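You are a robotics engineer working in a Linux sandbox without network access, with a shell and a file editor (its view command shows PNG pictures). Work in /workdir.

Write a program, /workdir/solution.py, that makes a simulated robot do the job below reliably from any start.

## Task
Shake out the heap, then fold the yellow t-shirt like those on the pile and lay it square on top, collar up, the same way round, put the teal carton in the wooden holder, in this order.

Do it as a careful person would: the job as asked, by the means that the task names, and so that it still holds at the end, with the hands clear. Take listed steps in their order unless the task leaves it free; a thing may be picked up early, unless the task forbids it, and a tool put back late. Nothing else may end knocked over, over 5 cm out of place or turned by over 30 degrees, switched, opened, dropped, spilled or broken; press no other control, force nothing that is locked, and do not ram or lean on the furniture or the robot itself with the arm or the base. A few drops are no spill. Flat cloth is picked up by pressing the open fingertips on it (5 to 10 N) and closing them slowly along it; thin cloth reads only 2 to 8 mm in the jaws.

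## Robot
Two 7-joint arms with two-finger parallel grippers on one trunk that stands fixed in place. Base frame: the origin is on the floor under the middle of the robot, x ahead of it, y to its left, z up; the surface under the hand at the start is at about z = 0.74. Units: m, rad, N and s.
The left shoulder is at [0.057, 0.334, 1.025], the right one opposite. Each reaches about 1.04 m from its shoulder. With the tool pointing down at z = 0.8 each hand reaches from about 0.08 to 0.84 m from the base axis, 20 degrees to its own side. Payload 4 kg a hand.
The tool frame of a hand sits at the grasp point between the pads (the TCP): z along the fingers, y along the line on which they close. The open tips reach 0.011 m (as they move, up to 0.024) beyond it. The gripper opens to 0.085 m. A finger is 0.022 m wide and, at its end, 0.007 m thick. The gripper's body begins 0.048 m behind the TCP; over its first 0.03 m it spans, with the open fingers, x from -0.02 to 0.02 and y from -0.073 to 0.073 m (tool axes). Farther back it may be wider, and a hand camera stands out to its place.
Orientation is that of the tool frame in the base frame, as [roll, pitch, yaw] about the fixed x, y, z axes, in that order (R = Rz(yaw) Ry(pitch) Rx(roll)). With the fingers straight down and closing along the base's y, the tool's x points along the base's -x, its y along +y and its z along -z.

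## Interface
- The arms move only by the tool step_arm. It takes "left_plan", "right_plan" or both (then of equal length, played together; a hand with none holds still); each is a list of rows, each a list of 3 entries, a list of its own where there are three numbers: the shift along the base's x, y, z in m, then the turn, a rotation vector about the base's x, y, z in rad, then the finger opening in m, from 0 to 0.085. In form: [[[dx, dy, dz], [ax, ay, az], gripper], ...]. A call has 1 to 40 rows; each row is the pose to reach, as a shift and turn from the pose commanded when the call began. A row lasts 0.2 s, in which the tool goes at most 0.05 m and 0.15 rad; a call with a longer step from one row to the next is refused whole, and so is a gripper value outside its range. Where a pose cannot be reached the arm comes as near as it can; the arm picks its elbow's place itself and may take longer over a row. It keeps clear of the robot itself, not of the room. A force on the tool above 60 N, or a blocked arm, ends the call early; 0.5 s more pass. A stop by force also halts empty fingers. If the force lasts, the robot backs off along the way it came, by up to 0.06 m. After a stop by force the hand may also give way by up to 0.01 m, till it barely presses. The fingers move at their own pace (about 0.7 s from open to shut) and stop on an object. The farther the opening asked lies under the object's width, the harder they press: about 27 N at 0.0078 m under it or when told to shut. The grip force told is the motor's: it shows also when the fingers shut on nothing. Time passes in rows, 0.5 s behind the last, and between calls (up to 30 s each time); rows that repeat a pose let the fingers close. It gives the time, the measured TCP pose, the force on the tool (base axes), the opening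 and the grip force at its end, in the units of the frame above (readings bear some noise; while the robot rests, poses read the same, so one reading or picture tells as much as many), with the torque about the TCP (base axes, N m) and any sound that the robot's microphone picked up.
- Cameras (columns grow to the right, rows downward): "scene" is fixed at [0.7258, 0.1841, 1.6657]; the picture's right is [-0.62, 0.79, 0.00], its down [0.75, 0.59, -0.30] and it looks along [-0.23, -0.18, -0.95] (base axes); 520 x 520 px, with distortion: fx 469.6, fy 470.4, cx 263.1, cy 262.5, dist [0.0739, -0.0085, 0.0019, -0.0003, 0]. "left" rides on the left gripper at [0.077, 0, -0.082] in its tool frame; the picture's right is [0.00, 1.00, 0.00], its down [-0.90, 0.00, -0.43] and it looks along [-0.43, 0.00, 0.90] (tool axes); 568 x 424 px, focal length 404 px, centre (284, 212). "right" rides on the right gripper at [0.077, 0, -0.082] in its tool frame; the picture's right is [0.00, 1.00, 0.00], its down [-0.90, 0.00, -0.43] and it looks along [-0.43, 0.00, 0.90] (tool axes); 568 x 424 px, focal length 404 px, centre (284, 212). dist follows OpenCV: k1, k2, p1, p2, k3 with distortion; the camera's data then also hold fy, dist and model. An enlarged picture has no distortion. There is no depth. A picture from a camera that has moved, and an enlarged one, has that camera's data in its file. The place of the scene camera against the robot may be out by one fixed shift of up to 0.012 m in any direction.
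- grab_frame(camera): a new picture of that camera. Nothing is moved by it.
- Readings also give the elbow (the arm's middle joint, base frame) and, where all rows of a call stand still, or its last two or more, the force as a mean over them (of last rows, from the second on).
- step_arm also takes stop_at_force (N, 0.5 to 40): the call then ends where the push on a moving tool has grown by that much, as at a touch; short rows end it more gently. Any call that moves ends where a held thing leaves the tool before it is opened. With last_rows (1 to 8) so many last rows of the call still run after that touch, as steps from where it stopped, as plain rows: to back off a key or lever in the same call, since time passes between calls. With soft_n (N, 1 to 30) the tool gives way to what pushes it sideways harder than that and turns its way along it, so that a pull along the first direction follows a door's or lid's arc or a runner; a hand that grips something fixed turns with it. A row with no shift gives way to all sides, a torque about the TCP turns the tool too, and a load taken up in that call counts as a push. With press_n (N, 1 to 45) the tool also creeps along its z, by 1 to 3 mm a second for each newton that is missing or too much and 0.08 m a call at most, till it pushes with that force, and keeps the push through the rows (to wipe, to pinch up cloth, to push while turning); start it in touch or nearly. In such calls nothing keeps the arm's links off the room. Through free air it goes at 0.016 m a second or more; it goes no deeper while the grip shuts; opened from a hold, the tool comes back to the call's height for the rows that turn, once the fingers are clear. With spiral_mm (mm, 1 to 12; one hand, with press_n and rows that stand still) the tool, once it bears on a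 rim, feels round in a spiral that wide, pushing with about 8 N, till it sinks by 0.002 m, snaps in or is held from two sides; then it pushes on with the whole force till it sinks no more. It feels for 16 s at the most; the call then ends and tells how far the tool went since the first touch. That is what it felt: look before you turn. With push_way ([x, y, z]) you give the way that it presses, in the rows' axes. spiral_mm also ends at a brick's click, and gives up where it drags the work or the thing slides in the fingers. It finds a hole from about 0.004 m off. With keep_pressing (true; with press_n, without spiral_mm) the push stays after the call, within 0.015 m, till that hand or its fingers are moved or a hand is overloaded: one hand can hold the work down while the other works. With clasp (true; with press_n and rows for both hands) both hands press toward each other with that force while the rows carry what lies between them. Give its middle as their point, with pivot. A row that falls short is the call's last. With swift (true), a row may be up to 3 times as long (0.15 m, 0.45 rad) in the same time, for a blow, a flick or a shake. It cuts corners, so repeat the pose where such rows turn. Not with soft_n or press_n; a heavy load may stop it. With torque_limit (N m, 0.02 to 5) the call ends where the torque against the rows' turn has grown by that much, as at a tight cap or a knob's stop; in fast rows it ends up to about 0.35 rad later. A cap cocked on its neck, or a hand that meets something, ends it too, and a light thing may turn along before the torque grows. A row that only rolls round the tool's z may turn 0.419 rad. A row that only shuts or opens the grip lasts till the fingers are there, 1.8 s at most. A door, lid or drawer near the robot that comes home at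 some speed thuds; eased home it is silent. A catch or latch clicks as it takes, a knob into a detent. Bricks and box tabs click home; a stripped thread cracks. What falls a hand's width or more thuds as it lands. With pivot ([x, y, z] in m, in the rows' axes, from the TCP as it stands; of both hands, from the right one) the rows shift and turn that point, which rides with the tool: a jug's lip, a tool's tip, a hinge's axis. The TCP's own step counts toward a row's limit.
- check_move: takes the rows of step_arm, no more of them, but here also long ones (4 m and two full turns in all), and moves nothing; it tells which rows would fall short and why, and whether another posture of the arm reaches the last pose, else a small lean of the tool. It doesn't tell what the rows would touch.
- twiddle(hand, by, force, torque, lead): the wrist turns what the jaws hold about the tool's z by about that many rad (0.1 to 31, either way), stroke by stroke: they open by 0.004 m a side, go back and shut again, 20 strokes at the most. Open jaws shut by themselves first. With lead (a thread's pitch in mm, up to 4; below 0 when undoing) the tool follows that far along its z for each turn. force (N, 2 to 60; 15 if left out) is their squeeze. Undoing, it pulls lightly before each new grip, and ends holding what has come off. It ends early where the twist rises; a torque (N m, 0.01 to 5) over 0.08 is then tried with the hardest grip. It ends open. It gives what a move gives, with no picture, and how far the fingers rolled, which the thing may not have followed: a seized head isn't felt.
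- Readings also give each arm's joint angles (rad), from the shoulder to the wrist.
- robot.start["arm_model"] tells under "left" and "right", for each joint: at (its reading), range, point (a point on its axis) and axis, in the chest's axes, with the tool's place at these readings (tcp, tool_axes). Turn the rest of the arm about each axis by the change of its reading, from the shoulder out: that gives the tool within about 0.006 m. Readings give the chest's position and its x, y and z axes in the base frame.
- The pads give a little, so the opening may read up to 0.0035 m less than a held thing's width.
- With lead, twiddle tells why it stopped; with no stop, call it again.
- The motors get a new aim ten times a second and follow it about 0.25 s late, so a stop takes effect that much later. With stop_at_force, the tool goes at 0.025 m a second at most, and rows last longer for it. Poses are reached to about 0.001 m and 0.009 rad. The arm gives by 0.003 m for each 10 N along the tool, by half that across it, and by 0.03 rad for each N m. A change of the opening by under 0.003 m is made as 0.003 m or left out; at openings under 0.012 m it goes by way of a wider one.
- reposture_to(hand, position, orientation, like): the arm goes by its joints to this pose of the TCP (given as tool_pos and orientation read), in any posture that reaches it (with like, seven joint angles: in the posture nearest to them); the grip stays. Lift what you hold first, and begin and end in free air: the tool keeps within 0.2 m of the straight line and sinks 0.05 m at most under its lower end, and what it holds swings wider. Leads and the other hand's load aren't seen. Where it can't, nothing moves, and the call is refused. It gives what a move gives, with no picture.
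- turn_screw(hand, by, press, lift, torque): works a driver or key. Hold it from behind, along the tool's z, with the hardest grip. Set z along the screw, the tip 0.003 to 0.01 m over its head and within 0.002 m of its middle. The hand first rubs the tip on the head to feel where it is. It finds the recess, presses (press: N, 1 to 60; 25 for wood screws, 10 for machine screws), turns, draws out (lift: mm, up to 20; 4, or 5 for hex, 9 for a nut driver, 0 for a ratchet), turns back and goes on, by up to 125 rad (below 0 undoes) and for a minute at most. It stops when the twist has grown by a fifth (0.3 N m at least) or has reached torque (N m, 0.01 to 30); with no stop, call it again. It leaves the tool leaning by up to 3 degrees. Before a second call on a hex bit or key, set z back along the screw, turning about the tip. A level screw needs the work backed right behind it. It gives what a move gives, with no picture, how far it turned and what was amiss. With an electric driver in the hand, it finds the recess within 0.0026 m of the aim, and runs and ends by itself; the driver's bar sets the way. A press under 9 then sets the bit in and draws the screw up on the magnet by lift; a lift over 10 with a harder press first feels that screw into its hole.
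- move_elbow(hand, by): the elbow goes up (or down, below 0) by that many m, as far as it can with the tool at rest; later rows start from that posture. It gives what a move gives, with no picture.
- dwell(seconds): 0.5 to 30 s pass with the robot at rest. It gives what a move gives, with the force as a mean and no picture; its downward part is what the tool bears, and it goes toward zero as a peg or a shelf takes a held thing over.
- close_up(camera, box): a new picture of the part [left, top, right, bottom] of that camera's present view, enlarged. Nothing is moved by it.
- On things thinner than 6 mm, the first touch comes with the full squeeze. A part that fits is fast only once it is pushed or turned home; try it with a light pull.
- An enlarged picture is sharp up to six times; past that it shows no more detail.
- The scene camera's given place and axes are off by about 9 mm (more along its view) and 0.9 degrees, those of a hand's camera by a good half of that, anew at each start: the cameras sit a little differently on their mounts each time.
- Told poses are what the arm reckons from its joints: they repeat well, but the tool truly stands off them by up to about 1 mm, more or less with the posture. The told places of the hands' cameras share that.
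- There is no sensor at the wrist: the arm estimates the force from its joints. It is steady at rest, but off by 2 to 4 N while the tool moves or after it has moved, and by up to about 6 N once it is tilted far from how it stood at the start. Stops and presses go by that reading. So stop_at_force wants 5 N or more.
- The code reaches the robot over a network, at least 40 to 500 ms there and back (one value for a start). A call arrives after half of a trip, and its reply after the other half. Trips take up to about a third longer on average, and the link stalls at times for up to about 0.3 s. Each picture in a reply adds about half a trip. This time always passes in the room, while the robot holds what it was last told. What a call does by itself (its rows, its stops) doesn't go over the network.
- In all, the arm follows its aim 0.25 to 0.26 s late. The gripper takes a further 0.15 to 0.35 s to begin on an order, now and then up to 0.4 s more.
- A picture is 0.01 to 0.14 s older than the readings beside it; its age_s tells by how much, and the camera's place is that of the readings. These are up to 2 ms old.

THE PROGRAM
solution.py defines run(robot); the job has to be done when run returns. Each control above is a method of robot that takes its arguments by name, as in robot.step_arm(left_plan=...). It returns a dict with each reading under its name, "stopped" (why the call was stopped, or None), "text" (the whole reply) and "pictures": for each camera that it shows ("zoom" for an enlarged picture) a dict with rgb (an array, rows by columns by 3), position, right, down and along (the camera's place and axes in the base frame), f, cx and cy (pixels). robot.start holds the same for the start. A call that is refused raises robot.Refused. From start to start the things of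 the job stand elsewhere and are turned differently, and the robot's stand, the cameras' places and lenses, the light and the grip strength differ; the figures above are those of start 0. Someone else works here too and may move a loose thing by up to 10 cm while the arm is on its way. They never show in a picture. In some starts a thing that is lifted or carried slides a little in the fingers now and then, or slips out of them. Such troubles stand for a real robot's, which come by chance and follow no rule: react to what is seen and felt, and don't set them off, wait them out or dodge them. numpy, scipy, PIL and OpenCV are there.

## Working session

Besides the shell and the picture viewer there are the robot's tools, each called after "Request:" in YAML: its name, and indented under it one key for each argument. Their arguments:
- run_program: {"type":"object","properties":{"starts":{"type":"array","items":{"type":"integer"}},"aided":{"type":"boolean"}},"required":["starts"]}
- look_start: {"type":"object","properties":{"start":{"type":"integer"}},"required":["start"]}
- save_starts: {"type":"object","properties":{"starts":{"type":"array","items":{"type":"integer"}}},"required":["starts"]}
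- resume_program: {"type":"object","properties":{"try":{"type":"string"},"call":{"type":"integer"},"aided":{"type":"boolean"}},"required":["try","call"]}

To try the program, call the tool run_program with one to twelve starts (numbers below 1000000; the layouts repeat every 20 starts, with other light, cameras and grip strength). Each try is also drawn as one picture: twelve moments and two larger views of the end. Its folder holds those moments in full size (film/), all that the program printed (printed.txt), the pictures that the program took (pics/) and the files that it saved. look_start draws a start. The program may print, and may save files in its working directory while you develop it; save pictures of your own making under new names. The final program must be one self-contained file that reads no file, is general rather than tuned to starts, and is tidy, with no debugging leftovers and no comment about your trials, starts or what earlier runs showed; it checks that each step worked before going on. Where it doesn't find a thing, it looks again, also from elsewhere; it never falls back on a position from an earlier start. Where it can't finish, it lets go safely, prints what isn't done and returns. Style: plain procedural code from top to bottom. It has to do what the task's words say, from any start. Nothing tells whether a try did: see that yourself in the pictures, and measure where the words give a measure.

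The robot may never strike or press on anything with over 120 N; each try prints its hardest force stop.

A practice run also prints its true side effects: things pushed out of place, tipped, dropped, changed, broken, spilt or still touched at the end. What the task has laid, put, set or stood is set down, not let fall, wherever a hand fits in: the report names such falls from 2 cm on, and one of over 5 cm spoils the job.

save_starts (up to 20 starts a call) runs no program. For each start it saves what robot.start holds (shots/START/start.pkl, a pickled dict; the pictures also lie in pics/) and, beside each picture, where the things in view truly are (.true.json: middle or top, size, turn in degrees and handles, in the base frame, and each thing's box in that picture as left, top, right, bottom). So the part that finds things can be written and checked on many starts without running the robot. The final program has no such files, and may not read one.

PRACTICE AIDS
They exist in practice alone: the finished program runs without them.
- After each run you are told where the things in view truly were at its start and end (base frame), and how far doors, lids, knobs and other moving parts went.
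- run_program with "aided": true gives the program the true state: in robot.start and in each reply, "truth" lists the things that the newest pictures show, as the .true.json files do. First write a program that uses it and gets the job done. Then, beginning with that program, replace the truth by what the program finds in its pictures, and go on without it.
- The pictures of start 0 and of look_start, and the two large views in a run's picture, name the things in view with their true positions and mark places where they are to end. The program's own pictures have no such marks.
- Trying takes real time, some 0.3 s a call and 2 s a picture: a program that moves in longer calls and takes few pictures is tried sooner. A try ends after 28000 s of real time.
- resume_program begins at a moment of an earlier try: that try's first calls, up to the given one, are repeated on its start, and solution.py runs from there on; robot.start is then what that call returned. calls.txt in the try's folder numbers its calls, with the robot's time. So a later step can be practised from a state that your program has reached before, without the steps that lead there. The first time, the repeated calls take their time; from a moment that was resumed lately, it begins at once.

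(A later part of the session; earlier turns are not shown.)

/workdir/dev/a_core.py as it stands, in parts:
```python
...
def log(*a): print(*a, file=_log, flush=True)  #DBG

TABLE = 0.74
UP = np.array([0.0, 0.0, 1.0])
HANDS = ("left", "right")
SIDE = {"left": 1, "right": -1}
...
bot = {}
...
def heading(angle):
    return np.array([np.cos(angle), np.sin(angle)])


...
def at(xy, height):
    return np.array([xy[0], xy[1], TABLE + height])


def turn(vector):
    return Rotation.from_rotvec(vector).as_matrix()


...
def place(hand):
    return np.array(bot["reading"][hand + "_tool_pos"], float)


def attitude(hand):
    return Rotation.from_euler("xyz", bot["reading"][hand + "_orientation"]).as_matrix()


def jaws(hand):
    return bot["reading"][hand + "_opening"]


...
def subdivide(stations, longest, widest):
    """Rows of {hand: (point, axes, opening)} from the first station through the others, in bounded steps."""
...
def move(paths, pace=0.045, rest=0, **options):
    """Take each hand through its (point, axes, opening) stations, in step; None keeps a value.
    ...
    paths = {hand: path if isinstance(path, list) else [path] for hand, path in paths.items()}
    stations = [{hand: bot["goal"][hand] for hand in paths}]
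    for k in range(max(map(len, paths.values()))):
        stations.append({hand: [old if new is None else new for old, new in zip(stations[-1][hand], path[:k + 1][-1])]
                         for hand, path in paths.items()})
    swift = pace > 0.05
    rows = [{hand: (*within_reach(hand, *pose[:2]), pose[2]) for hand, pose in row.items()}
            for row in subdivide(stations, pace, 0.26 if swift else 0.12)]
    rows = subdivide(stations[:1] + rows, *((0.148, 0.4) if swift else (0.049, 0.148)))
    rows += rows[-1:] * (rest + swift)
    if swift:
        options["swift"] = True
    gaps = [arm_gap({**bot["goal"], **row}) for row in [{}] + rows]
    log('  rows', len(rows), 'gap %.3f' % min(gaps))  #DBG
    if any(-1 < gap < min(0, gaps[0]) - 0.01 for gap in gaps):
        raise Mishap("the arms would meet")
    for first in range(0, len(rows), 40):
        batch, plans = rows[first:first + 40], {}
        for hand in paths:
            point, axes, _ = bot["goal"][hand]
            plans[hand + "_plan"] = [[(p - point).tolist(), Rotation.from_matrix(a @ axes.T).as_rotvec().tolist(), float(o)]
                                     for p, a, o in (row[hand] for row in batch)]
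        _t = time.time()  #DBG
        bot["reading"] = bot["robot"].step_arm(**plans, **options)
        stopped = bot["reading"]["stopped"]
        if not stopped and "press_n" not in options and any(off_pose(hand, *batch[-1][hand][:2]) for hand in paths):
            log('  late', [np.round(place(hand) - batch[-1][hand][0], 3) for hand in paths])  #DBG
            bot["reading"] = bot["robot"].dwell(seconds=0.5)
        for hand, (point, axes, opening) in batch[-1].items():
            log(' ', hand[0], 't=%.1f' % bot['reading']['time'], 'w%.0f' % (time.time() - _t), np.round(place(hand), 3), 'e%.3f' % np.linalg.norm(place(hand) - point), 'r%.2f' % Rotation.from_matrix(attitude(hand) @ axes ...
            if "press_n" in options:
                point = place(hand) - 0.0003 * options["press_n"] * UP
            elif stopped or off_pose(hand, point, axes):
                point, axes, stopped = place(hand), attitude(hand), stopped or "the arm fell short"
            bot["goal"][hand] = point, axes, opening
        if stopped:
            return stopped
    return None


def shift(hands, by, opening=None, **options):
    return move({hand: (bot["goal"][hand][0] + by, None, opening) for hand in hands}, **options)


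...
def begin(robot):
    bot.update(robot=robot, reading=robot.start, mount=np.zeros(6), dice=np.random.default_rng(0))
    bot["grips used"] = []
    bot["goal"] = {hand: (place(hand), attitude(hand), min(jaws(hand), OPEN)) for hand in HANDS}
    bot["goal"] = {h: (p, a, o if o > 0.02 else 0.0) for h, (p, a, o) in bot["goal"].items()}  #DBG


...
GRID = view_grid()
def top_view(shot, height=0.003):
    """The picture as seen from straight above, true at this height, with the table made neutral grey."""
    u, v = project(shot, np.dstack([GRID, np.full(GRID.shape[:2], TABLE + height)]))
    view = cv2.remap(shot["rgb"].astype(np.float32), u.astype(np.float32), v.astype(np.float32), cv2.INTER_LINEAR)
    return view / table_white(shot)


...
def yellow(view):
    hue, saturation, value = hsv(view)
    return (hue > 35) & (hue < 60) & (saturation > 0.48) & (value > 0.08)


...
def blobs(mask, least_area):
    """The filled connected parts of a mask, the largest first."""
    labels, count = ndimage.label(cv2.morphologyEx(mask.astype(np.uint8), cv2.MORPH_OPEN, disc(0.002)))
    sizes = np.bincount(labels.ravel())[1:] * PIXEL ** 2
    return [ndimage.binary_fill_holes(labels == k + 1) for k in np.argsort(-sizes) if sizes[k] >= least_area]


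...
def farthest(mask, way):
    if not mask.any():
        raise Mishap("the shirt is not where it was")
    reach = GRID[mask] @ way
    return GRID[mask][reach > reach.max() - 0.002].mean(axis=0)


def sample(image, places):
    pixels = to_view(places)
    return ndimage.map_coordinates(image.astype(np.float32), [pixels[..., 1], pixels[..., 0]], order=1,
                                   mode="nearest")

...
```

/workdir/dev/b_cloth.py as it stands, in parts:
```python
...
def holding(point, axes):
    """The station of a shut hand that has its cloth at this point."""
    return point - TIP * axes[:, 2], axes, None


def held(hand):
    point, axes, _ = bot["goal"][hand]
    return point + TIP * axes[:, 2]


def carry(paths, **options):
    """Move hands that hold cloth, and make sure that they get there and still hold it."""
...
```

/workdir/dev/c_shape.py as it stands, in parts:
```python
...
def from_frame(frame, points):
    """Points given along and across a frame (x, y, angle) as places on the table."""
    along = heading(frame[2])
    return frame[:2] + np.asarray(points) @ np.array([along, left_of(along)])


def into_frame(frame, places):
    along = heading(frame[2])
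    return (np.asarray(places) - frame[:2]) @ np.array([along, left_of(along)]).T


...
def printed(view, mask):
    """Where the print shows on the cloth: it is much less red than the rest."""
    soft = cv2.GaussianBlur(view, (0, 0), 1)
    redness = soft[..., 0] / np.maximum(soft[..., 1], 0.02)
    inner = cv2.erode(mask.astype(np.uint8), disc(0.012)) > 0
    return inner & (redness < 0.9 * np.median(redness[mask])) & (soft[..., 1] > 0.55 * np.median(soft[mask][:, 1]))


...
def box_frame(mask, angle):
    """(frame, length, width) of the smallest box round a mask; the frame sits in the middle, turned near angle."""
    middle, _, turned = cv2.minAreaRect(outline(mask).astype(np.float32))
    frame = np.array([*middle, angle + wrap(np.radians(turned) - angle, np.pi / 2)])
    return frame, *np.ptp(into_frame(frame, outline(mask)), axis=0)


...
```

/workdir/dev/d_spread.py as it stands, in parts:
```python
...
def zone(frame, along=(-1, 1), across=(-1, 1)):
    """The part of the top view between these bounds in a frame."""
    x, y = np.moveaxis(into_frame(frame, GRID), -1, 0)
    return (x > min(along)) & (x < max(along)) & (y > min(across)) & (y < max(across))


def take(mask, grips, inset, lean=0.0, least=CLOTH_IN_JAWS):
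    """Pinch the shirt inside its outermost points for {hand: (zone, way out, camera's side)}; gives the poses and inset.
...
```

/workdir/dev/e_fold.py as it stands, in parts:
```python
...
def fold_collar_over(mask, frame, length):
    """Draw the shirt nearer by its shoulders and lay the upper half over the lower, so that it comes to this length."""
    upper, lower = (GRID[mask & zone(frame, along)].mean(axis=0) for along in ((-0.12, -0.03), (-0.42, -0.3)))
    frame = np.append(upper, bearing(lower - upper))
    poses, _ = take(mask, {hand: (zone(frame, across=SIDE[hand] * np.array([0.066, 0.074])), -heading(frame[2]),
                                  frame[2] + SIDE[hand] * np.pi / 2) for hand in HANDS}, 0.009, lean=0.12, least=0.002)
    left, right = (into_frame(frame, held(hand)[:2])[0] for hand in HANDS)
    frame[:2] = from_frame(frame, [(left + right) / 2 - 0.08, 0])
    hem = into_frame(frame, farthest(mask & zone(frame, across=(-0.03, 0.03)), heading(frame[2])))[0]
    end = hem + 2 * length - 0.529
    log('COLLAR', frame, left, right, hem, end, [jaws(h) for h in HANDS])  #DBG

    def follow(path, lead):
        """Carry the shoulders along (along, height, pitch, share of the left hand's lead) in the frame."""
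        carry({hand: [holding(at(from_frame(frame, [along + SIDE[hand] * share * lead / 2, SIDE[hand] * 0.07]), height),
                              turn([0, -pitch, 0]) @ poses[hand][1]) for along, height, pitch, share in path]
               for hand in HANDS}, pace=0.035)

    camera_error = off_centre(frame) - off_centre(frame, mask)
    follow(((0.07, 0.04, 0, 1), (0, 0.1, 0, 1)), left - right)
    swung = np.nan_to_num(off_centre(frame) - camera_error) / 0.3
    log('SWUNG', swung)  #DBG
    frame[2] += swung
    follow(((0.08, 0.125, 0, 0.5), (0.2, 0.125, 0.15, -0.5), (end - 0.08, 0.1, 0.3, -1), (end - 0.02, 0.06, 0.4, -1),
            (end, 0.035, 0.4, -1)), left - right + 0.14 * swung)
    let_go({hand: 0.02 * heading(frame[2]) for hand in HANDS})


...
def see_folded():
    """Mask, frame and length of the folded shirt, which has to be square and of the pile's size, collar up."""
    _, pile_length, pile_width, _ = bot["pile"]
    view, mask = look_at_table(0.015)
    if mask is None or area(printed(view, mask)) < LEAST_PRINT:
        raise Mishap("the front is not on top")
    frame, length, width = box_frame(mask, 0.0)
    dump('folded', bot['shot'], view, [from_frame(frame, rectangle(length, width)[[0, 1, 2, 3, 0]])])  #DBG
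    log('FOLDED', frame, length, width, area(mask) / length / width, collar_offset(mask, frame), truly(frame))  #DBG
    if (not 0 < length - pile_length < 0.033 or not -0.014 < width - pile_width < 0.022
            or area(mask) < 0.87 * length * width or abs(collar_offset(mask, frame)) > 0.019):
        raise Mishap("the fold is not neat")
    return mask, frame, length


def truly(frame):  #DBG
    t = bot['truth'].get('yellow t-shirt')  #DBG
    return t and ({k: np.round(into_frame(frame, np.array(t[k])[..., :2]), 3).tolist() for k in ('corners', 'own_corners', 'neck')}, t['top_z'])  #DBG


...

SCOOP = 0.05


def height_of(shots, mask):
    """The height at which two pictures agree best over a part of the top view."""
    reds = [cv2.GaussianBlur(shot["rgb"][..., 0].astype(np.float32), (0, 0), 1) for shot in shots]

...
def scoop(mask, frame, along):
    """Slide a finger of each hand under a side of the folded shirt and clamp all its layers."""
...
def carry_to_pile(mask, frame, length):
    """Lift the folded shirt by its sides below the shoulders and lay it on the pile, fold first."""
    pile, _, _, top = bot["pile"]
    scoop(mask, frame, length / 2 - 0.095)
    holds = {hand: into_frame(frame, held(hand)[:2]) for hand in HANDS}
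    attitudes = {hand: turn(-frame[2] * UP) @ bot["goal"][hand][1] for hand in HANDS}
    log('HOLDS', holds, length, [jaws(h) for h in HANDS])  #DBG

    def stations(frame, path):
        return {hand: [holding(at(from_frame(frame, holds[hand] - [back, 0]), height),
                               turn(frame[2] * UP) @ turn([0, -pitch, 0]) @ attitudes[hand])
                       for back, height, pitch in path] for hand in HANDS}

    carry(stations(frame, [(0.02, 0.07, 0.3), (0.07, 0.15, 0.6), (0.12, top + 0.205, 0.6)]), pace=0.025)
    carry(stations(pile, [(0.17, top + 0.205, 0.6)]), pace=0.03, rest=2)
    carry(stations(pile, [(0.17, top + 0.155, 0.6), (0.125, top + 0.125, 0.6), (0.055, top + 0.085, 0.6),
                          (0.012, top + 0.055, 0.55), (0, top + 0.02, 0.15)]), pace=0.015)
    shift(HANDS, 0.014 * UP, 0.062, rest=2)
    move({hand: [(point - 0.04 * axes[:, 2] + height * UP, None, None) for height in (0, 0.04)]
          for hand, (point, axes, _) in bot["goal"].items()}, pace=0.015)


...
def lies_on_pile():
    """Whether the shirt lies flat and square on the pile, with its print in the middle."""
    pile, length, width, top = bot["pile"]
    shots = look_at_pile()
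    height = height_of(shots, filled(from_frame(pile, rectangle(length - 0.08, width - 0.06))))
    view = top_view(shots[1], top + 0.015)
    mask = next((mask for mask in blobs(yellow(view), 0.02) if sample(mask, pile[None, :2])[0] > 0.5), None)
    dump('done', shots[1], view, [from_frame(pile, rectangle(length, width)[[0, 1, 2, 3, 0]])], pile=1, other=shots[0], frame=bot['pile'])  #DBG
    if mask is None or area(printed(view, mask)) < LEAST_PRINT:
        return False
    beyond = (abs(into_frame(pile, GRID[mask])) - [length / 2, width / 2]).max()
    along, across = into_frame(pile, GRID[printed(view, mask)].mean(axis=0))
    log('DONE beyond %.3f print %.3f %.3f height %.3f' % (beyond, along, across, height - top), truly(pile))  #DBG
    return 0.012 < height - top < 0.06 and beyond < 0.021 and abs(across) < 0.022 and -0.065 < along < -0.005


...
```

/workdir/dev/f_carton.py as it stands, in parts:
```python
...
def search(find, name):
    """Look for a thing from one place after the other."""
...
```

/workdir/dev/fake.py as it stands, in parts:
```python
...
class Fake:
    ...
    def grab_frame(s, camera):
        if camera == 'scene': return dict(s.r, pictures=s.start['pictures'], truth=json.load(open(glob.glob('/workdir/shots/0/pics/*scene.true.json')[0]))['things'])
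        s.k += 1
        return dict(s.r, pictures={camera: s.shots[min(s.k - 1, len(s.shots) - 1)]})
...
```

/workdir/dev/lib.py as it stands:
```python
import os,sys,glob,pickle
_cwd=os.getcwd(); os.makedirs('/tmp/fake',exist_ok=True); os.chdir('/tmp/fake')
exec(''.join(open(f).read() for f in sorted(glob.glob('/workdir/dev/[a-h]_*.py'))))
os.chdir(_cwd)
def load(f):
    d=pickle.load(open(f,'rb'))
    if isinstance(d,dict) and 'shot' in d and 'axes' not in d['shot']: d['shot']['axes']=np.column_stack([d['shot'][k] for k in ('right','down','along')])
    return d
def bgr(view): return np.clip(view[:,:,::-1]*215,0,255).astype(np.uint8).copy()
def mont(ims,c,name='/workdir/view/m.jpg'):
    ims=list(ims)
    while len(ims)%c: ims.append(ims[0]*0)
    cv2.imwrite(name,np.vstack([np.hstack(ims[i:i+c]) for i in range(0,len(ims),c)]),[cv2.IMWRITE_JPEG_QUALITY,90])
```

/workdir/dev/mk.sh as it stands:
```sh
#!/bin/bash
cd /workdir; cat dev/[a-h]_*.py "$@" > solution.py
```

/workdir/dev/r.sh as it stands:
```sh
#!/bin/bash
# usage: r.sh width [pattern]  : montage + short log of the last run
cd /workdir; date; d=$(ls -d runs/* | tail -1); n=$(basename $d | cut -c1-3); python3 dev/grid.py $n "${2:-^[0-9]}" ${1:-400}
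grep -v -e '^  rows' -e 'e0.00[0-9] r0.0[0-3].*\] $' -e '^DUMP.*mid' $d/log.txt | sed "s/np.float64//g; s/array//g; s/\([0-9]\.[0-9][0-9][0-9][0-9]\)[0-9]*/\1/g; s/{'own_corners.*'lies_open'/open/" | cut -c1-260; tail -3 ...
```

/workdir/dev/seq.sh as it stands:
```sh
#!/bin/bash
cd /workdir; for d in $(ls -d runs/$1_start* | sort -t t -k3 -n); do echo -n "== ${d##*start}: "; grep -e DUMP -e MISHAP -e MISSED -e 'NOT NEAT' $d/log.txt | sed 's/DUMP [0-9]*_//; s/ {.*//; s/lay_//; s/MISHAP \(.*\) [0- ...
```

```bash
cd /workdir; cat > dev/e32.py <<'E'

def tz(name):
    r = bot['robot'].grab_frame(camera='scene')
    t = {t['name']: t for t in r['truth']}.get('yellow t-shirt')
    fr, top = bot['pile'][0], TABLE + bot['pile'][3]
    f = lambda q: np.round(np.append(into_frame(fr, np.array(q)[:2])[0], q[2] - top), 3).tolist()
    log(name, 'hand', f(held('left')), 'neck', f(t['neck']), 'corners', sorted(f(c) for c in t['corners']), 'hem', [f(c) for c in t['own_corners'][:2]], 'top %.3f' % t['top_z'])


def carry_to_pile(mask, frame, length):
    pile, _, _, top = bot["pile"]
    scoop(mask, frame, length / 2 - 0.095)
    holds = {hand: into_frame(frame, held(hand)[:2]) for hand in HANDS}
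    attitudes = {hand: turn(-frame[2] * UP) @ bot["goal"][hand][1] for hand in HANDS}
    log('HOLDS', holds, length, [jaws(h) for h in HANDS])  #DBG

    def stations(frame, path):
        return {hand: [holding(at(from_frame(frame, holds[hand] - [back, 0]), height),
                               turn(frame[2] * UP) @ turn([0, -pitch, 0]) @ attitudes[hand])
                       for back, height, pitch in path] for hand in HANDS}

    carry(stations(frame, [(0.02, 0.07, 0.3), (0.07, 0.15, 0.6), (0.12, top + 0.205, 0.6)]), pace=0.025)
    carry(stations(pile, [(0.17, top + 0.205, 0.6)]), pace=0.03, rest=2)
    tz('air')
    carry(stations(pile, [(0.17, top + 0.155, 0.6), (0.125, top + 0.125, 0.6), (0.055, top + 0.085, 0.6)]), pace=0.015)
    tz('down')
    for st in LAND:
        carry(stations(pile, [(st[0], top + st[1], st[2])]), pace=0.015)
        tz(str(st))
    shift(HANDS, 0.014 * UP, 0.062, rest=2)
    tz('open')
    move({hand: [(point - 0.04 * axes[:, 2] + height * UP, None, None) for height in (0, 0.04)]
          for hand, (point, axes, _) in bot["goal"].items()}, pace=0.015)
    tz('out')


LAND = [(0.012, 0.065, 0.7), (0.003, 0.045, 0.7), (0.003, 0.025, 0.7), (0.008, 0.02, 0.45), (0.012, 0.02, 0.15)]


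def run(robot):
    begin(robot)
    bot['mount'] = np.array([4.3, 3.4, -2.9, -3.6, 4.8, 7.2]) / 1000
    bot['pile'] = np.array([0.6847, 0.4458, -0.245]), 0.2207, 0.1834, 0.042
    bot['board'] = zone(bot['pile'][0], (-0.15, 0.15), (-0.2, 1))
    carry_to_pile(*see_folded())
    log(lies_on_pile())
E
bash dev/mk.sh dev/e32.py; sed -n 128,135p runs/042_start39/calls.txt
```

```text
128 310.7 s step_arm
129 313.8 s step_arm
130 313.9 s grab_frame
131 315.5 s step_arm
132 315.6 s grab_frame
133 318.5 s step_arm
134 318.6 s grab_frame
135 321.8 s step_arm
```

Request:
resume_program:
  try: "042_start39"
  call: 133
  aided: true

```text
start 39: the program ran to its end; ended at 365 s after 31 calls; force stops 0; side effects: none; picture: runs/043_start39/film.png
truly, at the start (base frame, m): yellow t-shirt middle [0.678, 0.071, 0.775], its own corners (two of the hem, then the upper outer ends) [[0.722, 0.063, 0.741], [0.672, 0.044, 0.742], [0.562, 0.061, 0.741], [0.718, 0.128, 0.741]], the middle of its top edge [0.649, 0.071, 0.796], 18% lying open; teal carton middle [0.574, 0.305, 0.763], turned -101.0 degrees; wooden holder top [0.714, 0.268, 0.753], turned -105.0 degrees; pile board middle [0.678, 0.404, 0.753], turned -105.0 degrees; folded yellow t-shirt middle [0.684, 0.444, 0.78], turned -104.0 degrees; folded yellow t-shirt middle [0.694, 0.444, 0.759], turned -106.0 degrees
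truly, at the end (base frame, m): yellow t-shirt middle [0.678, 0.448, 0.806], its own corners (two of the hem, then the upper outer ends) [[0.734, 0.448, 0.805], [0.71, 0.419, 0.802], [0.742, 0.468, 0.803], [0.716, 0.418, 0.807]], the middle of its top edge [0.798, 0.429, 0.793], 27% lying open; teal carton middle [0.574, 0.305, 0.763], turned -101.0 degrees; wooden holder top [0.714, 0.268, 0.753], turned -105.0 degrees; folded yellow t-shirt middle [0.684, 0.444, 0.78], turned -104.0 degrees; folded yellow t-shirt middle [0.694, 0.444, 0.759], turned -106.0 degrees; pile board middle [0.678, 0.404, 0.753], turned -105.0 degrees
```

```bash
cd /workdir; bash dev/r.sh 500
```

```text
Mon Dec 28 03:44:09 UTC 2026
DUMP 01_folded open: 0.29, 'top_z': 0.778}
FOLDED [ 0.8162 -0.0773  0.0863] 0.2512 0.1744 0.9089 0.0180 ({'corners': [[-0.115, 0.091], [-0.123, -0.072], [0.111, -0.078], [0.119, 0.086]], 'own_corners': [[0.034, 0.019], [0.024, -0.026], [0.045, 0.037], [0.033, -0.022]], 'neck': [0.121, 0.016]}, 0.778)
HOLDS {'left': ([0.0495  , 0.0575]), 'right': ([ 0.0412, -0.0568])} 0.2512 [0.0061, 0.0052]
air hand [-0.12, 0.205] neck [-0.06, 0.166] corners [[-0.195, 0.105], [-0.182, 0.088], [-0.068, 0.178], [-0.048, 0.204]] hem [[-0.114, 0.189], [-0.124, 0.183]] top 1.005
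down hand [-0.005, 0.085] neck [0.054, 0.047] corners [[-0.139, 0.009], [-0.135, 0.015], [0.047, 0.058], [0.066, 0.084]] hem [[0.001, 0.066], [-0.01, 0.061]] top 0.885
(0.012, 0.065, 0.7) hand [0.038, 0.065] neck [0.097, 0.03] corners [[-0.105, 0.028], [-0.096, 0.03], [0.09, 0.042], [0.109, 0.068]] hem [[0.046, 0.044], [0.033, 0.041]] top 0.866
(0.003, 0.045, 0.7) hand [0.047, 0.045] neck [0.109, 0.011] corners [[-0.101, 0.029], [-0.093, 0.031], [0.101, 0.025], [0.118, 0.048]] hem [[0.056, 0.026], [0.039, 0.022]] top 0.846
(0.003, 0.025, 0.7) hand [0.047, 0.025] neck [0.114, 0.01] corners [[-0.102, 0.029], [-0.093, 0.031], [0.101, 0.019], [0.118, 0.035]] hem [[0.056, 0.022], [0.038, 0.018]] top 0.829
(0.008, 0.02, 0.45) hand [0.042, 0.02] neck [0.116, 0.009] corners [[-0.103, 0.028], [-0.095, 0.031], [0.101, 0.021], [0.116, 0.025]] hem [[0.054, 0.022], [0.036, 0.018]] top 0.828
(0.012, 0.02, 0.15) hand [0.038, 0.02] neck [0.114, 0.01] corners [[-0.106, 0.027], [-0.099, 0.029], [0.096, 0.015], [0.115, 0.02]] hem [[0.049, 0.021], [0.032, 0.018]] top 0.829
open hand [0.038, 0.034] neck [0.114, 0.01] corners [[-0.107, 0.026], [-0.101, 0.027], [0.099, 0.013], [0.113, 0.014]] hem [[0.047, 0.023], [0.031, 0.019]] top 0.835
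out hand [0.017, 0.099] neck [0.114, 0.011] corners [[-0.107, 0.026], [-0.101, 0.028], [0.099, 0.014], [0.113, 0.015]] hem [[0.047, 0.023], [0.031, 0.02]] top 0.835
posture right 361.4 [-0.037, 0.274, 0.017, 1.602, -0.01, 1.115, 0.058]
DUMP 02_done open: 0.27, 'top_z': 0.835}
DONE beyond 0.016 print -0.030 0.008 height 0.035 ({'corners': [[-0.107, -0.076], [0.099, -0.088], [0.113, 0.088], [-0.101, 0.088]], 'own_corners': [[0.047, 0.014], [0.031, -0.02], [0.05, 0.035], [0.037, -0.019]], 'neck': [0.114, 0.011]}, 0.835)
True
162 363.6 s grab_frame
```

View /workdir/view/m.jpg

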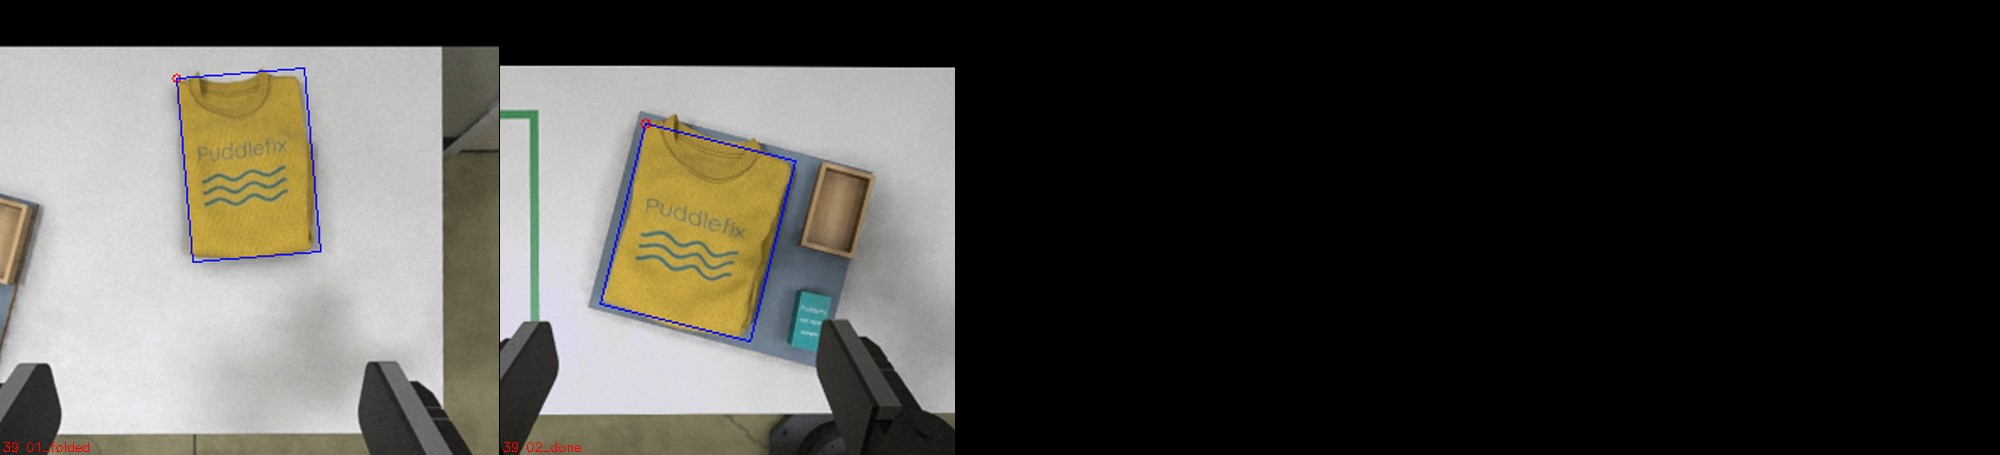

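```bash
cd /workdir; sed -i 's/^LAND = .*/LAND = [(0.032, 0.063, 0.7), (0.012, 0.043, 0.7), (0.005, 0.025, 0.7), (0.008, 0.018, 0.45), (0.012, 0.018, 0.15)]/' dev/e32.py; bash dev/mk.sh dev/e32.py
```

```text
(no output)
```

Request:
resume_program:
  try: "042_start39"
  call: 133
  aided: true

```text
start 39: the program ran to its end; ended at 374 s after 33 calls; force stops 0; side effects: none; picture: runs/044_start39/film.png
truly, at the start (base frame, m): yellow t-shirt middle [0.678, 0.071, 0.775], its own corners (two of the hem, then the upper outer ends) [[0.722, 0.063, 0.741], [0.672, 0.044, 0.742], [0.562, 0.061, 0.741], [0.718, 0.128, 0.741]], the middle of its top edge [0.649, 0.071, 0.796], 18% lying open; teal carton middle [0.574, 0.305, 0.763], turned -101.0 degrees; wooden holder top [0.714, 0.268, 0.753], turned -105.0 degrees; pile board middle [0.678, 0.404, 0.753], turned -105.0 degrees; folded yellow t-shirt middle [0.684, 0.444, 0.78], turned -104.0 degrees; folded yellow t-shirt middle [0.694, 0.444, 0.759], turned -106.0 degrees
truly, at the end (base frame, m): yellow t-shirt middle [0.673, 0.448, 0.806], its own corners (two of the hem, then the upper outer ends) [[0.728, 0.447, 0.803], [0.701, 0.417, 0.799], [0.736, 0.467, 0.8], [0.713, 0.416, 0.802]], the middle of its top edge [0.797, 0.429, 0.792], 27% lying open; teal carton middle [0.574, 0.305, 0.763], turned -101.0 degrees; wooden holder top [0.714, 0.268, 0.753], turned -105.0 degrees; folded yellow t-shirt middle [0.684, 0.444, 0.78], turned -104.0 degrees; folded yellow t-shirt middle [0.694, 0.444, 0.759], turned -106.0 degrees; pile board middle [0.678, 0.404, 0.753], turned -105.0 degrees
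```

```bash
cd /workdir; bash dev/r.sh 500 | tail -12; sed -n 1,30p dev/hmap.py
```

```text
(0.012, 0.043, 0.7) hand [0.038, 0.043] neck [0.099, 0.01] corners [[-0.113, 0.029], [-0.104, 0.024], [0.093, 0.022], [0.106, 0.041]] hem [[0.042, 0.026], [0.026, 0.017]] top 0.843
(0.005, 0.025, 0.7) hand [0.045, 0.025] neck [0.109, 0.01] corners [[-0.107, 0.03], [-0.102, 0.024], [0.096, 0.017], [0.113, 0.03]] hem [[0.046, 0.02], [0.027, 0.013]] top 0.828
(0.008, 0.018, 0.45) hand [0.042, 0.018] neck [0.112, 0.01] corners [[-0.108, 0.029], [-0.102, 0.024], [0.098, 0.016], [0.113, 0.02]] hem [[0.046, 0.019], [0.027, 0.013]] top 0.828
(0.012, 0.018, 0.15) hand [0.038, 0.018] neck [0.113, 0.01] corners [[-0.109, 0.029], [-0.103, 0.023], [0.098, 0.019], [0.112, 0.018]] hem [[0.043, 0.019], [0.026, 0.014]] top 0.832
open hand [0.038, 0.032] neck [0.113, 0.009] corners [[-0.115, 0.026], [-0.106, 0.021], [0.101, 0.018], [0.111, 0.012]] hem [[0.042, 0.019], [0.023, 0.015]] top 0.831
out hand [0.017, 0.097] neck [0.113, 0.01] corners [[-0.115, 0.028], [-0.106, 0.022], [0.101, 0.019], [0.111, 0.014]] hem [[0.042, 0.021], [0.023, 0.017]] top 0.832
REFUSED posture
posture right 372.1 [-0.049, 0.272, 0.005, 1.602, -0.014, 1.114, 0.065]
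DUMP 02_done open: 0.27, 'top_z': 0.832}
DONE beyond 0.014 print -0.032 0.004 height 0.037 ({'corners': [[-0.115, -0.077], [0.101, -0.086], [0.111, 0.088], [-0.106, 0.087]], 'own_corners': [[0.042, 0.012], [0.023, -0.024], [0.045, 0.033], [0.035, -0.022]], 'neck': [0.113, 0.011]}, 0.832)
True
163 372.1 s reposture_to
exec(open('/workdir/dev/lib.py').read())
ims=[]
ds=[d for a in sys.argv[1:] for d in sorted(glob.glob(f'/workdir/runs/{a}'+('' if 'start' in a else '_start*')),key=lambda s:int(s.split('start')[1]))]
for d in ds:
    fs=sorted(glob.glob(d+'/*done.pkl'))
    if not fs: continue
    D=load(fs[-1]); fr=D['frame'][0]
    a,b=np.mgrid[0.13:-0.13:-0.001,0.11:-0.11:-0.001]; P=from_frame(fr,np.dstack([a,b]))
    G=[s['rgb'].astype(np.float32)[...,:2].mean(2) for s in (D['shot'],D['other'])]
    G=[cv2.GaussianBlur(g,(0,0),0.8)-cv2.GaussianBlur(g,(0,0),5) for g in G]
    hs=np.arange(0.785,0.85,0.001); S=[]
    for h in hs:
        I=[cv2.remap(g,*[q.astype(np.float32) for q in project(s,np.dstack([P,np.full(a.shape,h)]))],cv2.INTER_LINEAR) for g,s in zip(G,(D['shot'],D['other']))]
        B=lambda x:cv2.GaussianBlur(x,(0,0),7)
        S.append(cv2.GaussianBlur(B(I[0]*I[1])/np.sqrt(B(I[0]**2)*B(I[1]**2)+1e-6),(0,0),3))
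    H=hs[np.argmax(S,0)]-0.791
    inner=(abs(a)<0.09)&(abs(b)<0.075)
    print(d.split('/')[-1],'top %.3f'%(D['truth']['yellow t-shirt']['top_z']-0.791),'pct',np.round(np.percentile(H[inner],[10,50,90]),3))
    im=cv2.applyColorMap(np.clip(H/0.05*255,0,255).astype(np.uint8),cv2.COLORMAP_JET)
    cv2.putText(im,d.split('/')[-1].replace('start',''),(3,12),0,0.45,(255,255,255),1); ims.append(im)
mont(ims,min(6,len(ims)))
```

```bash
cd /workdir; python3 - <<'E'
exec(open('/workdir/dev/lib.py').read())
import re
for d in sorted(glob.glob('/workdir/runs/042_start*')):
    fs=sorted(glob.glob(d+'/[0-9]*.pkl')); L=open(d+'/log.txt').read().split('\n')
    cols=[l for l in L if l.startswith('COLLAR')]; fl=[l for l in L if l.startswith('FOLDED')]; n=0
    for i,f in enumerate(fs):
        if 'folded' in f:
            a=load(fs[i-2])['truth']['yellow t-shirt']; b=load(f)['truth']['yellow t-shirt']
            fr=np.array(re.search(r'\[(.*?)\]',cols[n]).group(1).split(),float); v=[float(x) for x in cols[n].split(']')[1].split()[:4]]
            ha,hb=(into_frame(fr,np.mean(t['own_corners'][:2],0)[:2]) for t in (a,b)); na,nb=(into_frame(fr,t['neck'][:2]) for t in (a,b))
            print(d[-2:],'L',fl[n].split(']')[1].split()[0][:5],'hem0 %.3f meas %.3f drag %.3f'%(ha[0],v[2],(hb-ha)[0]),'neck0 %.3f'%na[0],'neck-end %.3f'%(nb[0]-v[3]),'strip %.3f'%(ha-na)[0],'x0 %.3f'%fr[0],cols[n][cols[n].rindex('['):]); n+=1
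E
for s in 31 39; do grep -B2 MISSED runs/042_start$s/log.txt | cut -c1-120; done; for s in 29 38; do grep -B7 'held up' runs/042_start$s/log.txt | cut -c1-230; done
```

```text
21 L 0.225 hem0 0.473 meas 0.495 drag -0.080 neck0 0.071 neck-end 0.036 strip 0.402 x0 0.440 [0.0036, 0.0031]
25 L 0.229 hem0 0.477 meas 0.486 drag -0.099 neck0 0.065 neck-end 0.043 strip 0.412 x0 0.440 [0.0065, 0.0029]
26 L 0.231 hem0 0.483 meas 0.490 drag -0.096 neck0 0.066 neck-end 0.034 strip 0.418 x0 0.438 [0.0058, 0.0065]
26 L 0.24 hem0 0.481 meas 0.488 drag -0.095 neck0 0.067 neck-end 0.053 strip 0.414 x0 0.449 [0.0025, 0.0032]
28 L 0.246 hem0 0.478 meas 0.488 drag -0.105 neck0 0.068 neck-end 0.054 strip 0.410 x0 0.421 [0.0032, 0.004]
29 L 0.228 hem0 0.469 meas 0.485 drag -0.103 neck0 0.065 neck-end 0.039 strip 0.404 x0 0.465 [0.0024, 0.0044]
30 L 0.233 hem0 0.472 meas 0.483 drag -0.100 neck0 0.060 neck-end 0.053 strip 0.412 x0 0.421 [0.003, 0.0046]
31 L 0.252 hem0 0.479 meas 0.491 drag -0.109 neck0 0.064 neck-end 0.072 strip 0.415 x0 0.449 [0.0035, 0.0049]
32 L 0.229 hem0 0.479 meas 0.496 drag -0.096 neck0 0.070 neck-end 0.036 strip 0.409 x0 0.461 [0.0029, 0.0029]
34 L 0.237 hem0 0.466 meas 0.485 drag -0.097 neck0 0.065 neck-end 0.051 strip 0.401 x0 0.482 [0.0032, 0.0032]
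37 L 0.237 hem0 0.478 meas 0.489 drag -0.104 neck0 0.064 neck-end 0.043 strip 0.414 x0 0.429 [0.0047, 0.004]
38 L 0.236 hem0 0.469 meas 0.484 drag -0.100 neck0 0.065 neck-end 0.040 strip 0.405 x0 0.458 [0.0032, 0.0032]
39 L 0.251 hem0 0.482 meas 0.494 drag -0.108 neck0 0.063 neck-end 0.058 strip 0.418 x0 0.471 [0.0052, 0.0043]
  l t=288.9 w24 [ 0.512 -0.072  0.767] e0.002 r0.01 0.0018 [-2.7, 1.4, 7.7] [1.1, 1.0, 0.6, 1.4, -0.5, 0.8, -2.1] 
  r t=288.9 w24 [ 0.532 -0.197  0.768] e0.002 r0.01 0.0035 [-0.9, -0.1, 7.1] [0.4, 0.7, 0.2, 1.9, -0.6, 0.5, -1.2] 
MISSED
  l t=284.0 w44 [ 0.54  -0.022  0.767] e0.002 r0.01 0.0017 [-0.4, -0.5, 6.9] [0.9, 0.9, 0.4, 1.4, -0.4, 0.8, -2.0] 
  r t=284.0 w44 [ 0.553 -0.152  0.768] e0.002 r0.01 0.0043 [0.3, 0.2, 6.8] [0.5, 0.8, 0.3, 1.7, -0.6, 0.6, -1.3] 
MISSED
  rows 2 gap 0.032
  l t=162.8 w25 [ 0.774 -0.292  0.766] e0.003 r0.01 0.0027 [1.5, 0.9, 6.4] [0.8, 1.4, -0.1, 0.5, 0.6, 0.3, -0.7] 
  r t=162.8 w25 [ 0.503 -0.232  0.768] e0.001 r0.00 0.0032 [-1.0, -0.5, 7.1] [0.0, 0.8, 0.1, 1.7, -0.5, 0.9, -0.7] 
  rows 30 gap -1.000
  late [array([-0.002,  0.002, -0.012]), array([-0.   , -0.001, -0.001])]
  l t=171.4 w92 [0.668 0.077 1.265] e0.012 r0.00 0.0027 [-0.9, 0.9, -1.1] [0.3, 0.5, -0.1, 0.7, 0.1, 1.4, -2.0] 
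  r t=171.4 w92 [ 0.67  -0.212  1.276] e0.001 r0.01 0.0027 [-1.2, -0.6, 3.3] [0.1, 0.5, -0.2, 0.6, 0.1, 1.6, 1.3] the arm fell short
MISHAP an arm was held up 171.4
  rows 2 gap 0.035
  l t=203.0 w19 [ 0.798 -0.258  0.764] e0.004 r0.02 0.0028 [-3.0, 3.8, 7.8] [0.7, 1.4, -0.0, 0.6, 0.6, 0.3, -0.7] 
  r t=203.0 w19 [ 0.527 -0.264  0.766] e0.002 r0.01 0.0032 [0.7, 1.3, 5.9] [0.2, 0.8, 0.1, 1.8, -0.1, 0.6, -0.7] 
  rows 24 gap 0.033
  late [array([-0.003,  0.002, -0.012]), array([-0.002, -0.001, -0.003])]
  l t=209.9 w81 [0.667 0.07  1.265] e0.012 r0.01 0.0028 [-1.3, 3.4, -4.9] [0.4, 0.5, -0.1, 0.7, 0.1, 1.4, -2.0] 
  r t=209.9 w81 [ 0.669 -0.207  1.274] e0.004 r0.01 0.0032 [-1.1, 1.4, -2.2] [0.1, 0.5, -0.3, 0.6, 0.2, 1.6, 1.3] the arm fell short
MISHAP an arm was held up 209.9
```

```bash
cd /workdir; for s in 29 38; do grep -A16 'held up' runs/042_start$s/log.txt | grep '^  l' | cut -c1-120; echo; done; grep -h late runs/042_*/log.txt | cut -c1-100 | head -20; grep -c late runs/042_*/log.txt | tr '\n' ' '; grep -h '^  [lr] t' runs/042_*/log.txt | sed 's/.*\] \([a-zA-Z].*\)$/\1/' | grep -v '^ ' | grep -v '^e0' | cut -c1-50 | sed 's/[0-9.]\+/N/g' | sort | uniq -c
```

```text
  l t=172.8 w16 [0.668 0.077 1.265] e0.000 r0.00 0.0396 [-0.9, 1.0, -0.7] [0.3, 0.5, -0.1, 0.7, 0.1, 1.4, -2.0] 
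  l t=176.6 w34 [0.52 0.35 1.03] e0.000 r0.00 0.0853 [1.1, 0.0, -1.1] [-0.3, 0.3, -0.3, 1.6, 0.1, 1.1, -0.1] 
  l t=194.3 w7 [ 0.556 -0.039  1.25 ] e0.001 r0.01 0.0853 [-0.2, 0.8, -0.1] [0.7, 0.6, -0.4, 0.6, 0.7, 1.6, -0.8] 

  l t=211.4 w16 [0.666 0.07  1.265] e0.001 r0.00 0.0408 [-3.2, 3.6, -3.2] [0.4, 0.5, -0.1, 0.7, 0.0, 1.4, -2.0] 
  l t=215.0 w29 [0.519 0.351 1.03 ] e0.001 r0.01 0.0852 [-1.8, 0.4, -1.3] [-0.3, 0.3, -0.3, 1.6, 0.1, 1.1, -0.0] 
  l t=234.5 w4 [ 0.556 -0.04   1.25 ] e0.001 r0.00 0.0852 [-0.8, 0.2, -3.1] [0.7, 0.5, -0.4, 0.6, 0.7, 1.6, -0.8] 

  late [array([0.005, 0.   , 0.012]), array([0.005, 0.   , 0.014])]
  late [array([-0.001,  0.   , -0.003]), array([0.004, 0.001, 0.016])]
  late [array([ 0.003, -0.   ,  0.013]), array([ 0.003, -0.001,  0.013])]
  late [array([-0.002,  0.002, -0.005]), array([0.002, 0.   , 0.011])]
  late [array([-0.001,  0.   ,  0.   ]), array([0.003, 0.002, 0.016])]
  late [array([ 0.002, -0.002,  0.01 ]), array([-0.   ,  0.001,  0.   ])]
  late [array([-0.001,  0.001, -0.001]), array([0.004, 0.   , 0.016])]
  late [array([ 0.004, -0.   ,  0.014]), array([ 0.004, -0.002,  0.013])]
  late [array([ 0.   , -0.   ,  0.006]), array([ 0.003, -0.   ,  0.013])]
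  late [array([ 0.003, -0.   ,  0.013]), array([-0.001,  0.   ,  0.   ])]
  late [array([ 0.001, -0.001,  0.011]), array([-0., -0., -0.])]
  late [array([-0.002,  0.002, -0.012]), array([-0.   , -0.001, -0.001])]
  late [array([-0.001,  0.   , -0.001]), array([0.002, 0.004, 0.013])]
  late [array([ 0.004, -0.   ,  0.016]), array([ 0.003, -0.001,  0.015])]
  late [array([0.001, 0.   , 0.01 ]), array([0.004, 0.001, 0.016])]
  late [array([0.003, 0.003, 0.01 ]), array([-0.001, -0.003, -0.004])]
  late [array([-0.002,  0.002, -0.008]), array([0.005, 0.001, 0.013])]
  late [array([0.   , 0.001, 0.   ]), array([ 0.003, -0.001,  0.014])]
  late [array([ 0.003, -0.002,  0.012]), array([-0.001,  0.   , -0.   ])]
  late [array([-0.001,  0.   , -0.   ]), array([0.003, 0.003, 0.015])]
runs/042_start21/log.txt:1 runs/042_start25/log.txt:3 runs/042_start26/log.txt:2 runs/042_start28/log.txt:4 runs/042_start29/log.txt:7 runs/042_start30/log.txt:4 runs/042_start31/log.txt:1 runs/042_start32/log.txt:1 runs/042_start34/log.txt:4 runs/042_start37/log.txt:2 runs/042_start38/log.txt:7 runs/042_start39/log.txt:1      64 stopped in row N (left hand): the force on the to
     14 stopped in row N (left hand): the force on the too
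     42 stopped in row N (right hand): the force on the t
     10 stopped in row N (right hand): the force on the to
      4 the arm fell short
```

```bash
cd /workdir; python3 - <<'E'
exec(open('/workdir/dev/lib.py').read())
def chest(view,mask,frame):
    mark=into_frame(frame,GRID[printed(view,mask)].mean(axis=0))
    return [round(into_frame(frame,GRID[mask&zone(frame,across=mark[1]+np.array(b))])[:,0].max()-mark[0],3) for b in ((-0.01,0.01),(0.035,0.075),(-0.075,-0.035))]
for d in sorted(glob.glob('/workdir/runs/04[1-4]_start*')):
    A=load(sorted(glob.glob(d+'/*folded.pkl'))[-1]); B=load(sorted(glob.glob(d+'/*done.pkl'))[-1])
    v=top_view(A['shot'],0.015); m=[m for m in blobs(yellow(v)&(GRID[...,1]<0.2),0.004)][0]; fr=box_frame(m,0.0)[0]
    pile,l,w,top=B['frame']; v2=top_view(B['shot'],top+0.015); m2=next(m for m in blobs(yellow(v2),0.02) if sample(m,pile[None,:2])[0]>0.5)
    print(d[-11:],np.array(chest(v,m,fr)),np.array(chest(v2,m2,pile)))
E
```

```text
041_start15 [0.14  0.153 0.161] [0.143 0.155 0.161]
042_start21 [0.141 0.151 0.152] [0.136 0.152 0.147]
042_start25 [0.151 0.16  0.159] [0.142 0.152 0.162]
042_start26 [0.15  0.162 0.158] [0.141 0.158 0.15 ]
042_start28 [0.144 0.158 0.154] [0.14  0.151 0.15 ]
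042_start29 [0.153 0.154 0.158] [0.135 0.146 0.15 ]
042_start30 [0.155 0.165 0.161] [0.145 0.163 0.157]
042_start31 [0.148 0.154 0.157] [0.122 0.141 0.129]
042_start32 [0.147 0.156 0.154] [0.15  0.158 0.159]
042_start34 [0.134 0.142 0.145] [0.125 0.137 0.129]
042_start37 [0.149 0.162 0.16 ] [0.148 0.16  0.164]
042_start38 [0.149 0.154 0.162] [0.145 0.153 0.155]
042_start39 [0.143 0.156 0.154] [0.121 0.147 0.125]
043_start39 [0.143 0.155 0.155] [0.141 0.156 0.152]
044_start39 [0.143 0.156 0.156] [0.144 0.157 0.153]
```

```bash
cd /workdir; python3 - <<'E'
def sub(f,a,b):
    s=open(f).read(); assert s.count(a)==1,(f,a,s.count(a)); open(f,'w').write(s.replace(a,b))
f='dev/e_fold.py'
sub(f,'''    carry(stations(pile, [(0.17, top + 0.155, 0.6), (0.125, top + 0.125, 0.6), (0.055, top + 0.085, 0.6),
                          (0.012, top + 0.055, 0.55), (0, top + 0.02, 0.15)]), pace=0.015)
''','''    carry(stations(pile, [(back, top + height, pitch) for back, height, pitch in LANDING]), pace=0.015)
''')
sub(f,'''SCOOP = 0.05
''','''SCOOP = 0.05

# (back from its place, height over the pile, pitch): the hands stay pitched up until the collar has touched down.
LANDING = ((0.17, 0.155, 0.6), (0.125, 0.125, 0.6), (0.055, 0.085, 0.6), (0.031, 0.063, 0.7), (0.011, 0.043, 0.7),
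           (0.004, 0.025, 0.7), (0.004, 0.025, 0.7), (0.007, 0.018, 0.45), (0.011, 0.018, 0.15))
''')
sub(f,'for height in (0, 0.04)]','for height in (0, 0.09)]')
sub(f,'''    poses, _ = take(mask, {hand: (zone(frame, across=SIDE[hand] * np.array([0.066, 0.074])), -heading(frame[2]),
                                  frame[2] + SIDE[hand] * np.pi / 2) for hand in HANDS}, 0.009, lean=0.12, least=0.002)
''','''    poses, inset = take(mask, {hand: (zone(frame, across=SIDE[hand] * np.array([0.066, 0.074])), -heading(frame[2]),
                                      frame[2] + SIDE[hand] * np.pi / 2) for hand in HANDS}, 0.009, lean=0.12, least=0.002)
''')
sub(f,'end = hem + 2 * length - 0.529','end = hem + 2 * length - 3.5 * inset - 0.492')
sub(f,'if (not 0 < length - pile_length < 0.033','if (not 0.003 < length - pile_length < 0.031')
sub(f,'''    """Whether the shirt lies flat and square on the pile, with its print in the middle."""''','''    """Whether the shirt lies flat and square on the pile, with its print in the middle and its collar out."""''')
sub(f,'''    log('DONE beyond %.3f print %.3f %.3f height %.3f' % (beyond, along, across, height - top), truly(pile))  #DBG
    return 0.012 < height - top < 0.06 and beyond < 0.021 and abs(across) < 0.022 and -0.065 < along < -0.005
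''','''    neck = into_frame(pile, farthest(mask & zone(pile, across=(across - 0.01, across + 0.01)), heading(pile[2])))[0]
    log('DONE beyond %.3f print %.3f %.3f height %.3f neck %.3f' % (beyond, along, across, height - top, neck - along), truly(pile))  #DBG
    return (0.012 < height - top < 0.06 and beyond < 0.021 and abs(across) < 0.022 and -0.06 < along < -0.015
            and neck - along > 0.59 * length)
''')
f='dev/a_core.py'
sub(f,'''    rows = subdivide(stations[:1] + rows, *((0.148, 0.4) if swift else (0.049, 0.148)))
    rows += rows[-1:] * (rest + swift)
''','''    rows += rows[-1:] * (rest + swift)
''')
sub(f,'''    for first in range(0, len(rows), 40):
        batch, plans = rows[first:first + 40], {}
''','''    while rows:
        rows = subdivide([bot["goal"]] + rows, *((0.148, 0.4) if swift else (0.049, 0.148)))
        batch, rows, plans = rows[:40], rows[40:], {}
''')
sub(f,'''                point, axes, stopped = place(hand), attitude(hand), stopped or "the arm fell short"
''','''                if not stopped and np.linalg.norm(place(hand) - point) > 0.025:
                    stopped = "the arm fell short"
                point, axes = place(hand), attitude(hand)
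''')
E
python3 dev/grid.py 042 'flat|flip|pull|_hem.png' 250 25,28,29,31,34,38; grep -e READY -e SLEEVES runs/042_start28/log.txt | sed 's/np.float64//g'
```

```text
READY angle 0.11 body 0.946 misfit 0.0036 along -0.442 across 0.026 turn 2.95 beyond 0.052
READY angle -0.00 body 0.789 misfit 0.0020 along -0.175 across 0.222 turn 1.49 beyond 0.061
READY angle -0.02 body 0.974 misfit 0.0046 along -0.016 across 0.016 turn 0.02 beyond -0.002
READY angle 0.11 body 0.960 misfit 0.0041 along -0.004 across 0.004 turn -0.01 beyond 0.010
SLEEVES [(0.37), (0.02)]
READY angle 0.08 body 0.938 misfit 0.0015 along -0.004 across 0.005 turn -0.01 beyond 0.006
READY angle -0.04 body 0.992 misfit 0.0014 along -0.004 across 0.002 turn 0.03 beyond 0.010
SLEEVES [(0.97), (0.93)]
SLEEVES [(0.97), (0.93)]
```

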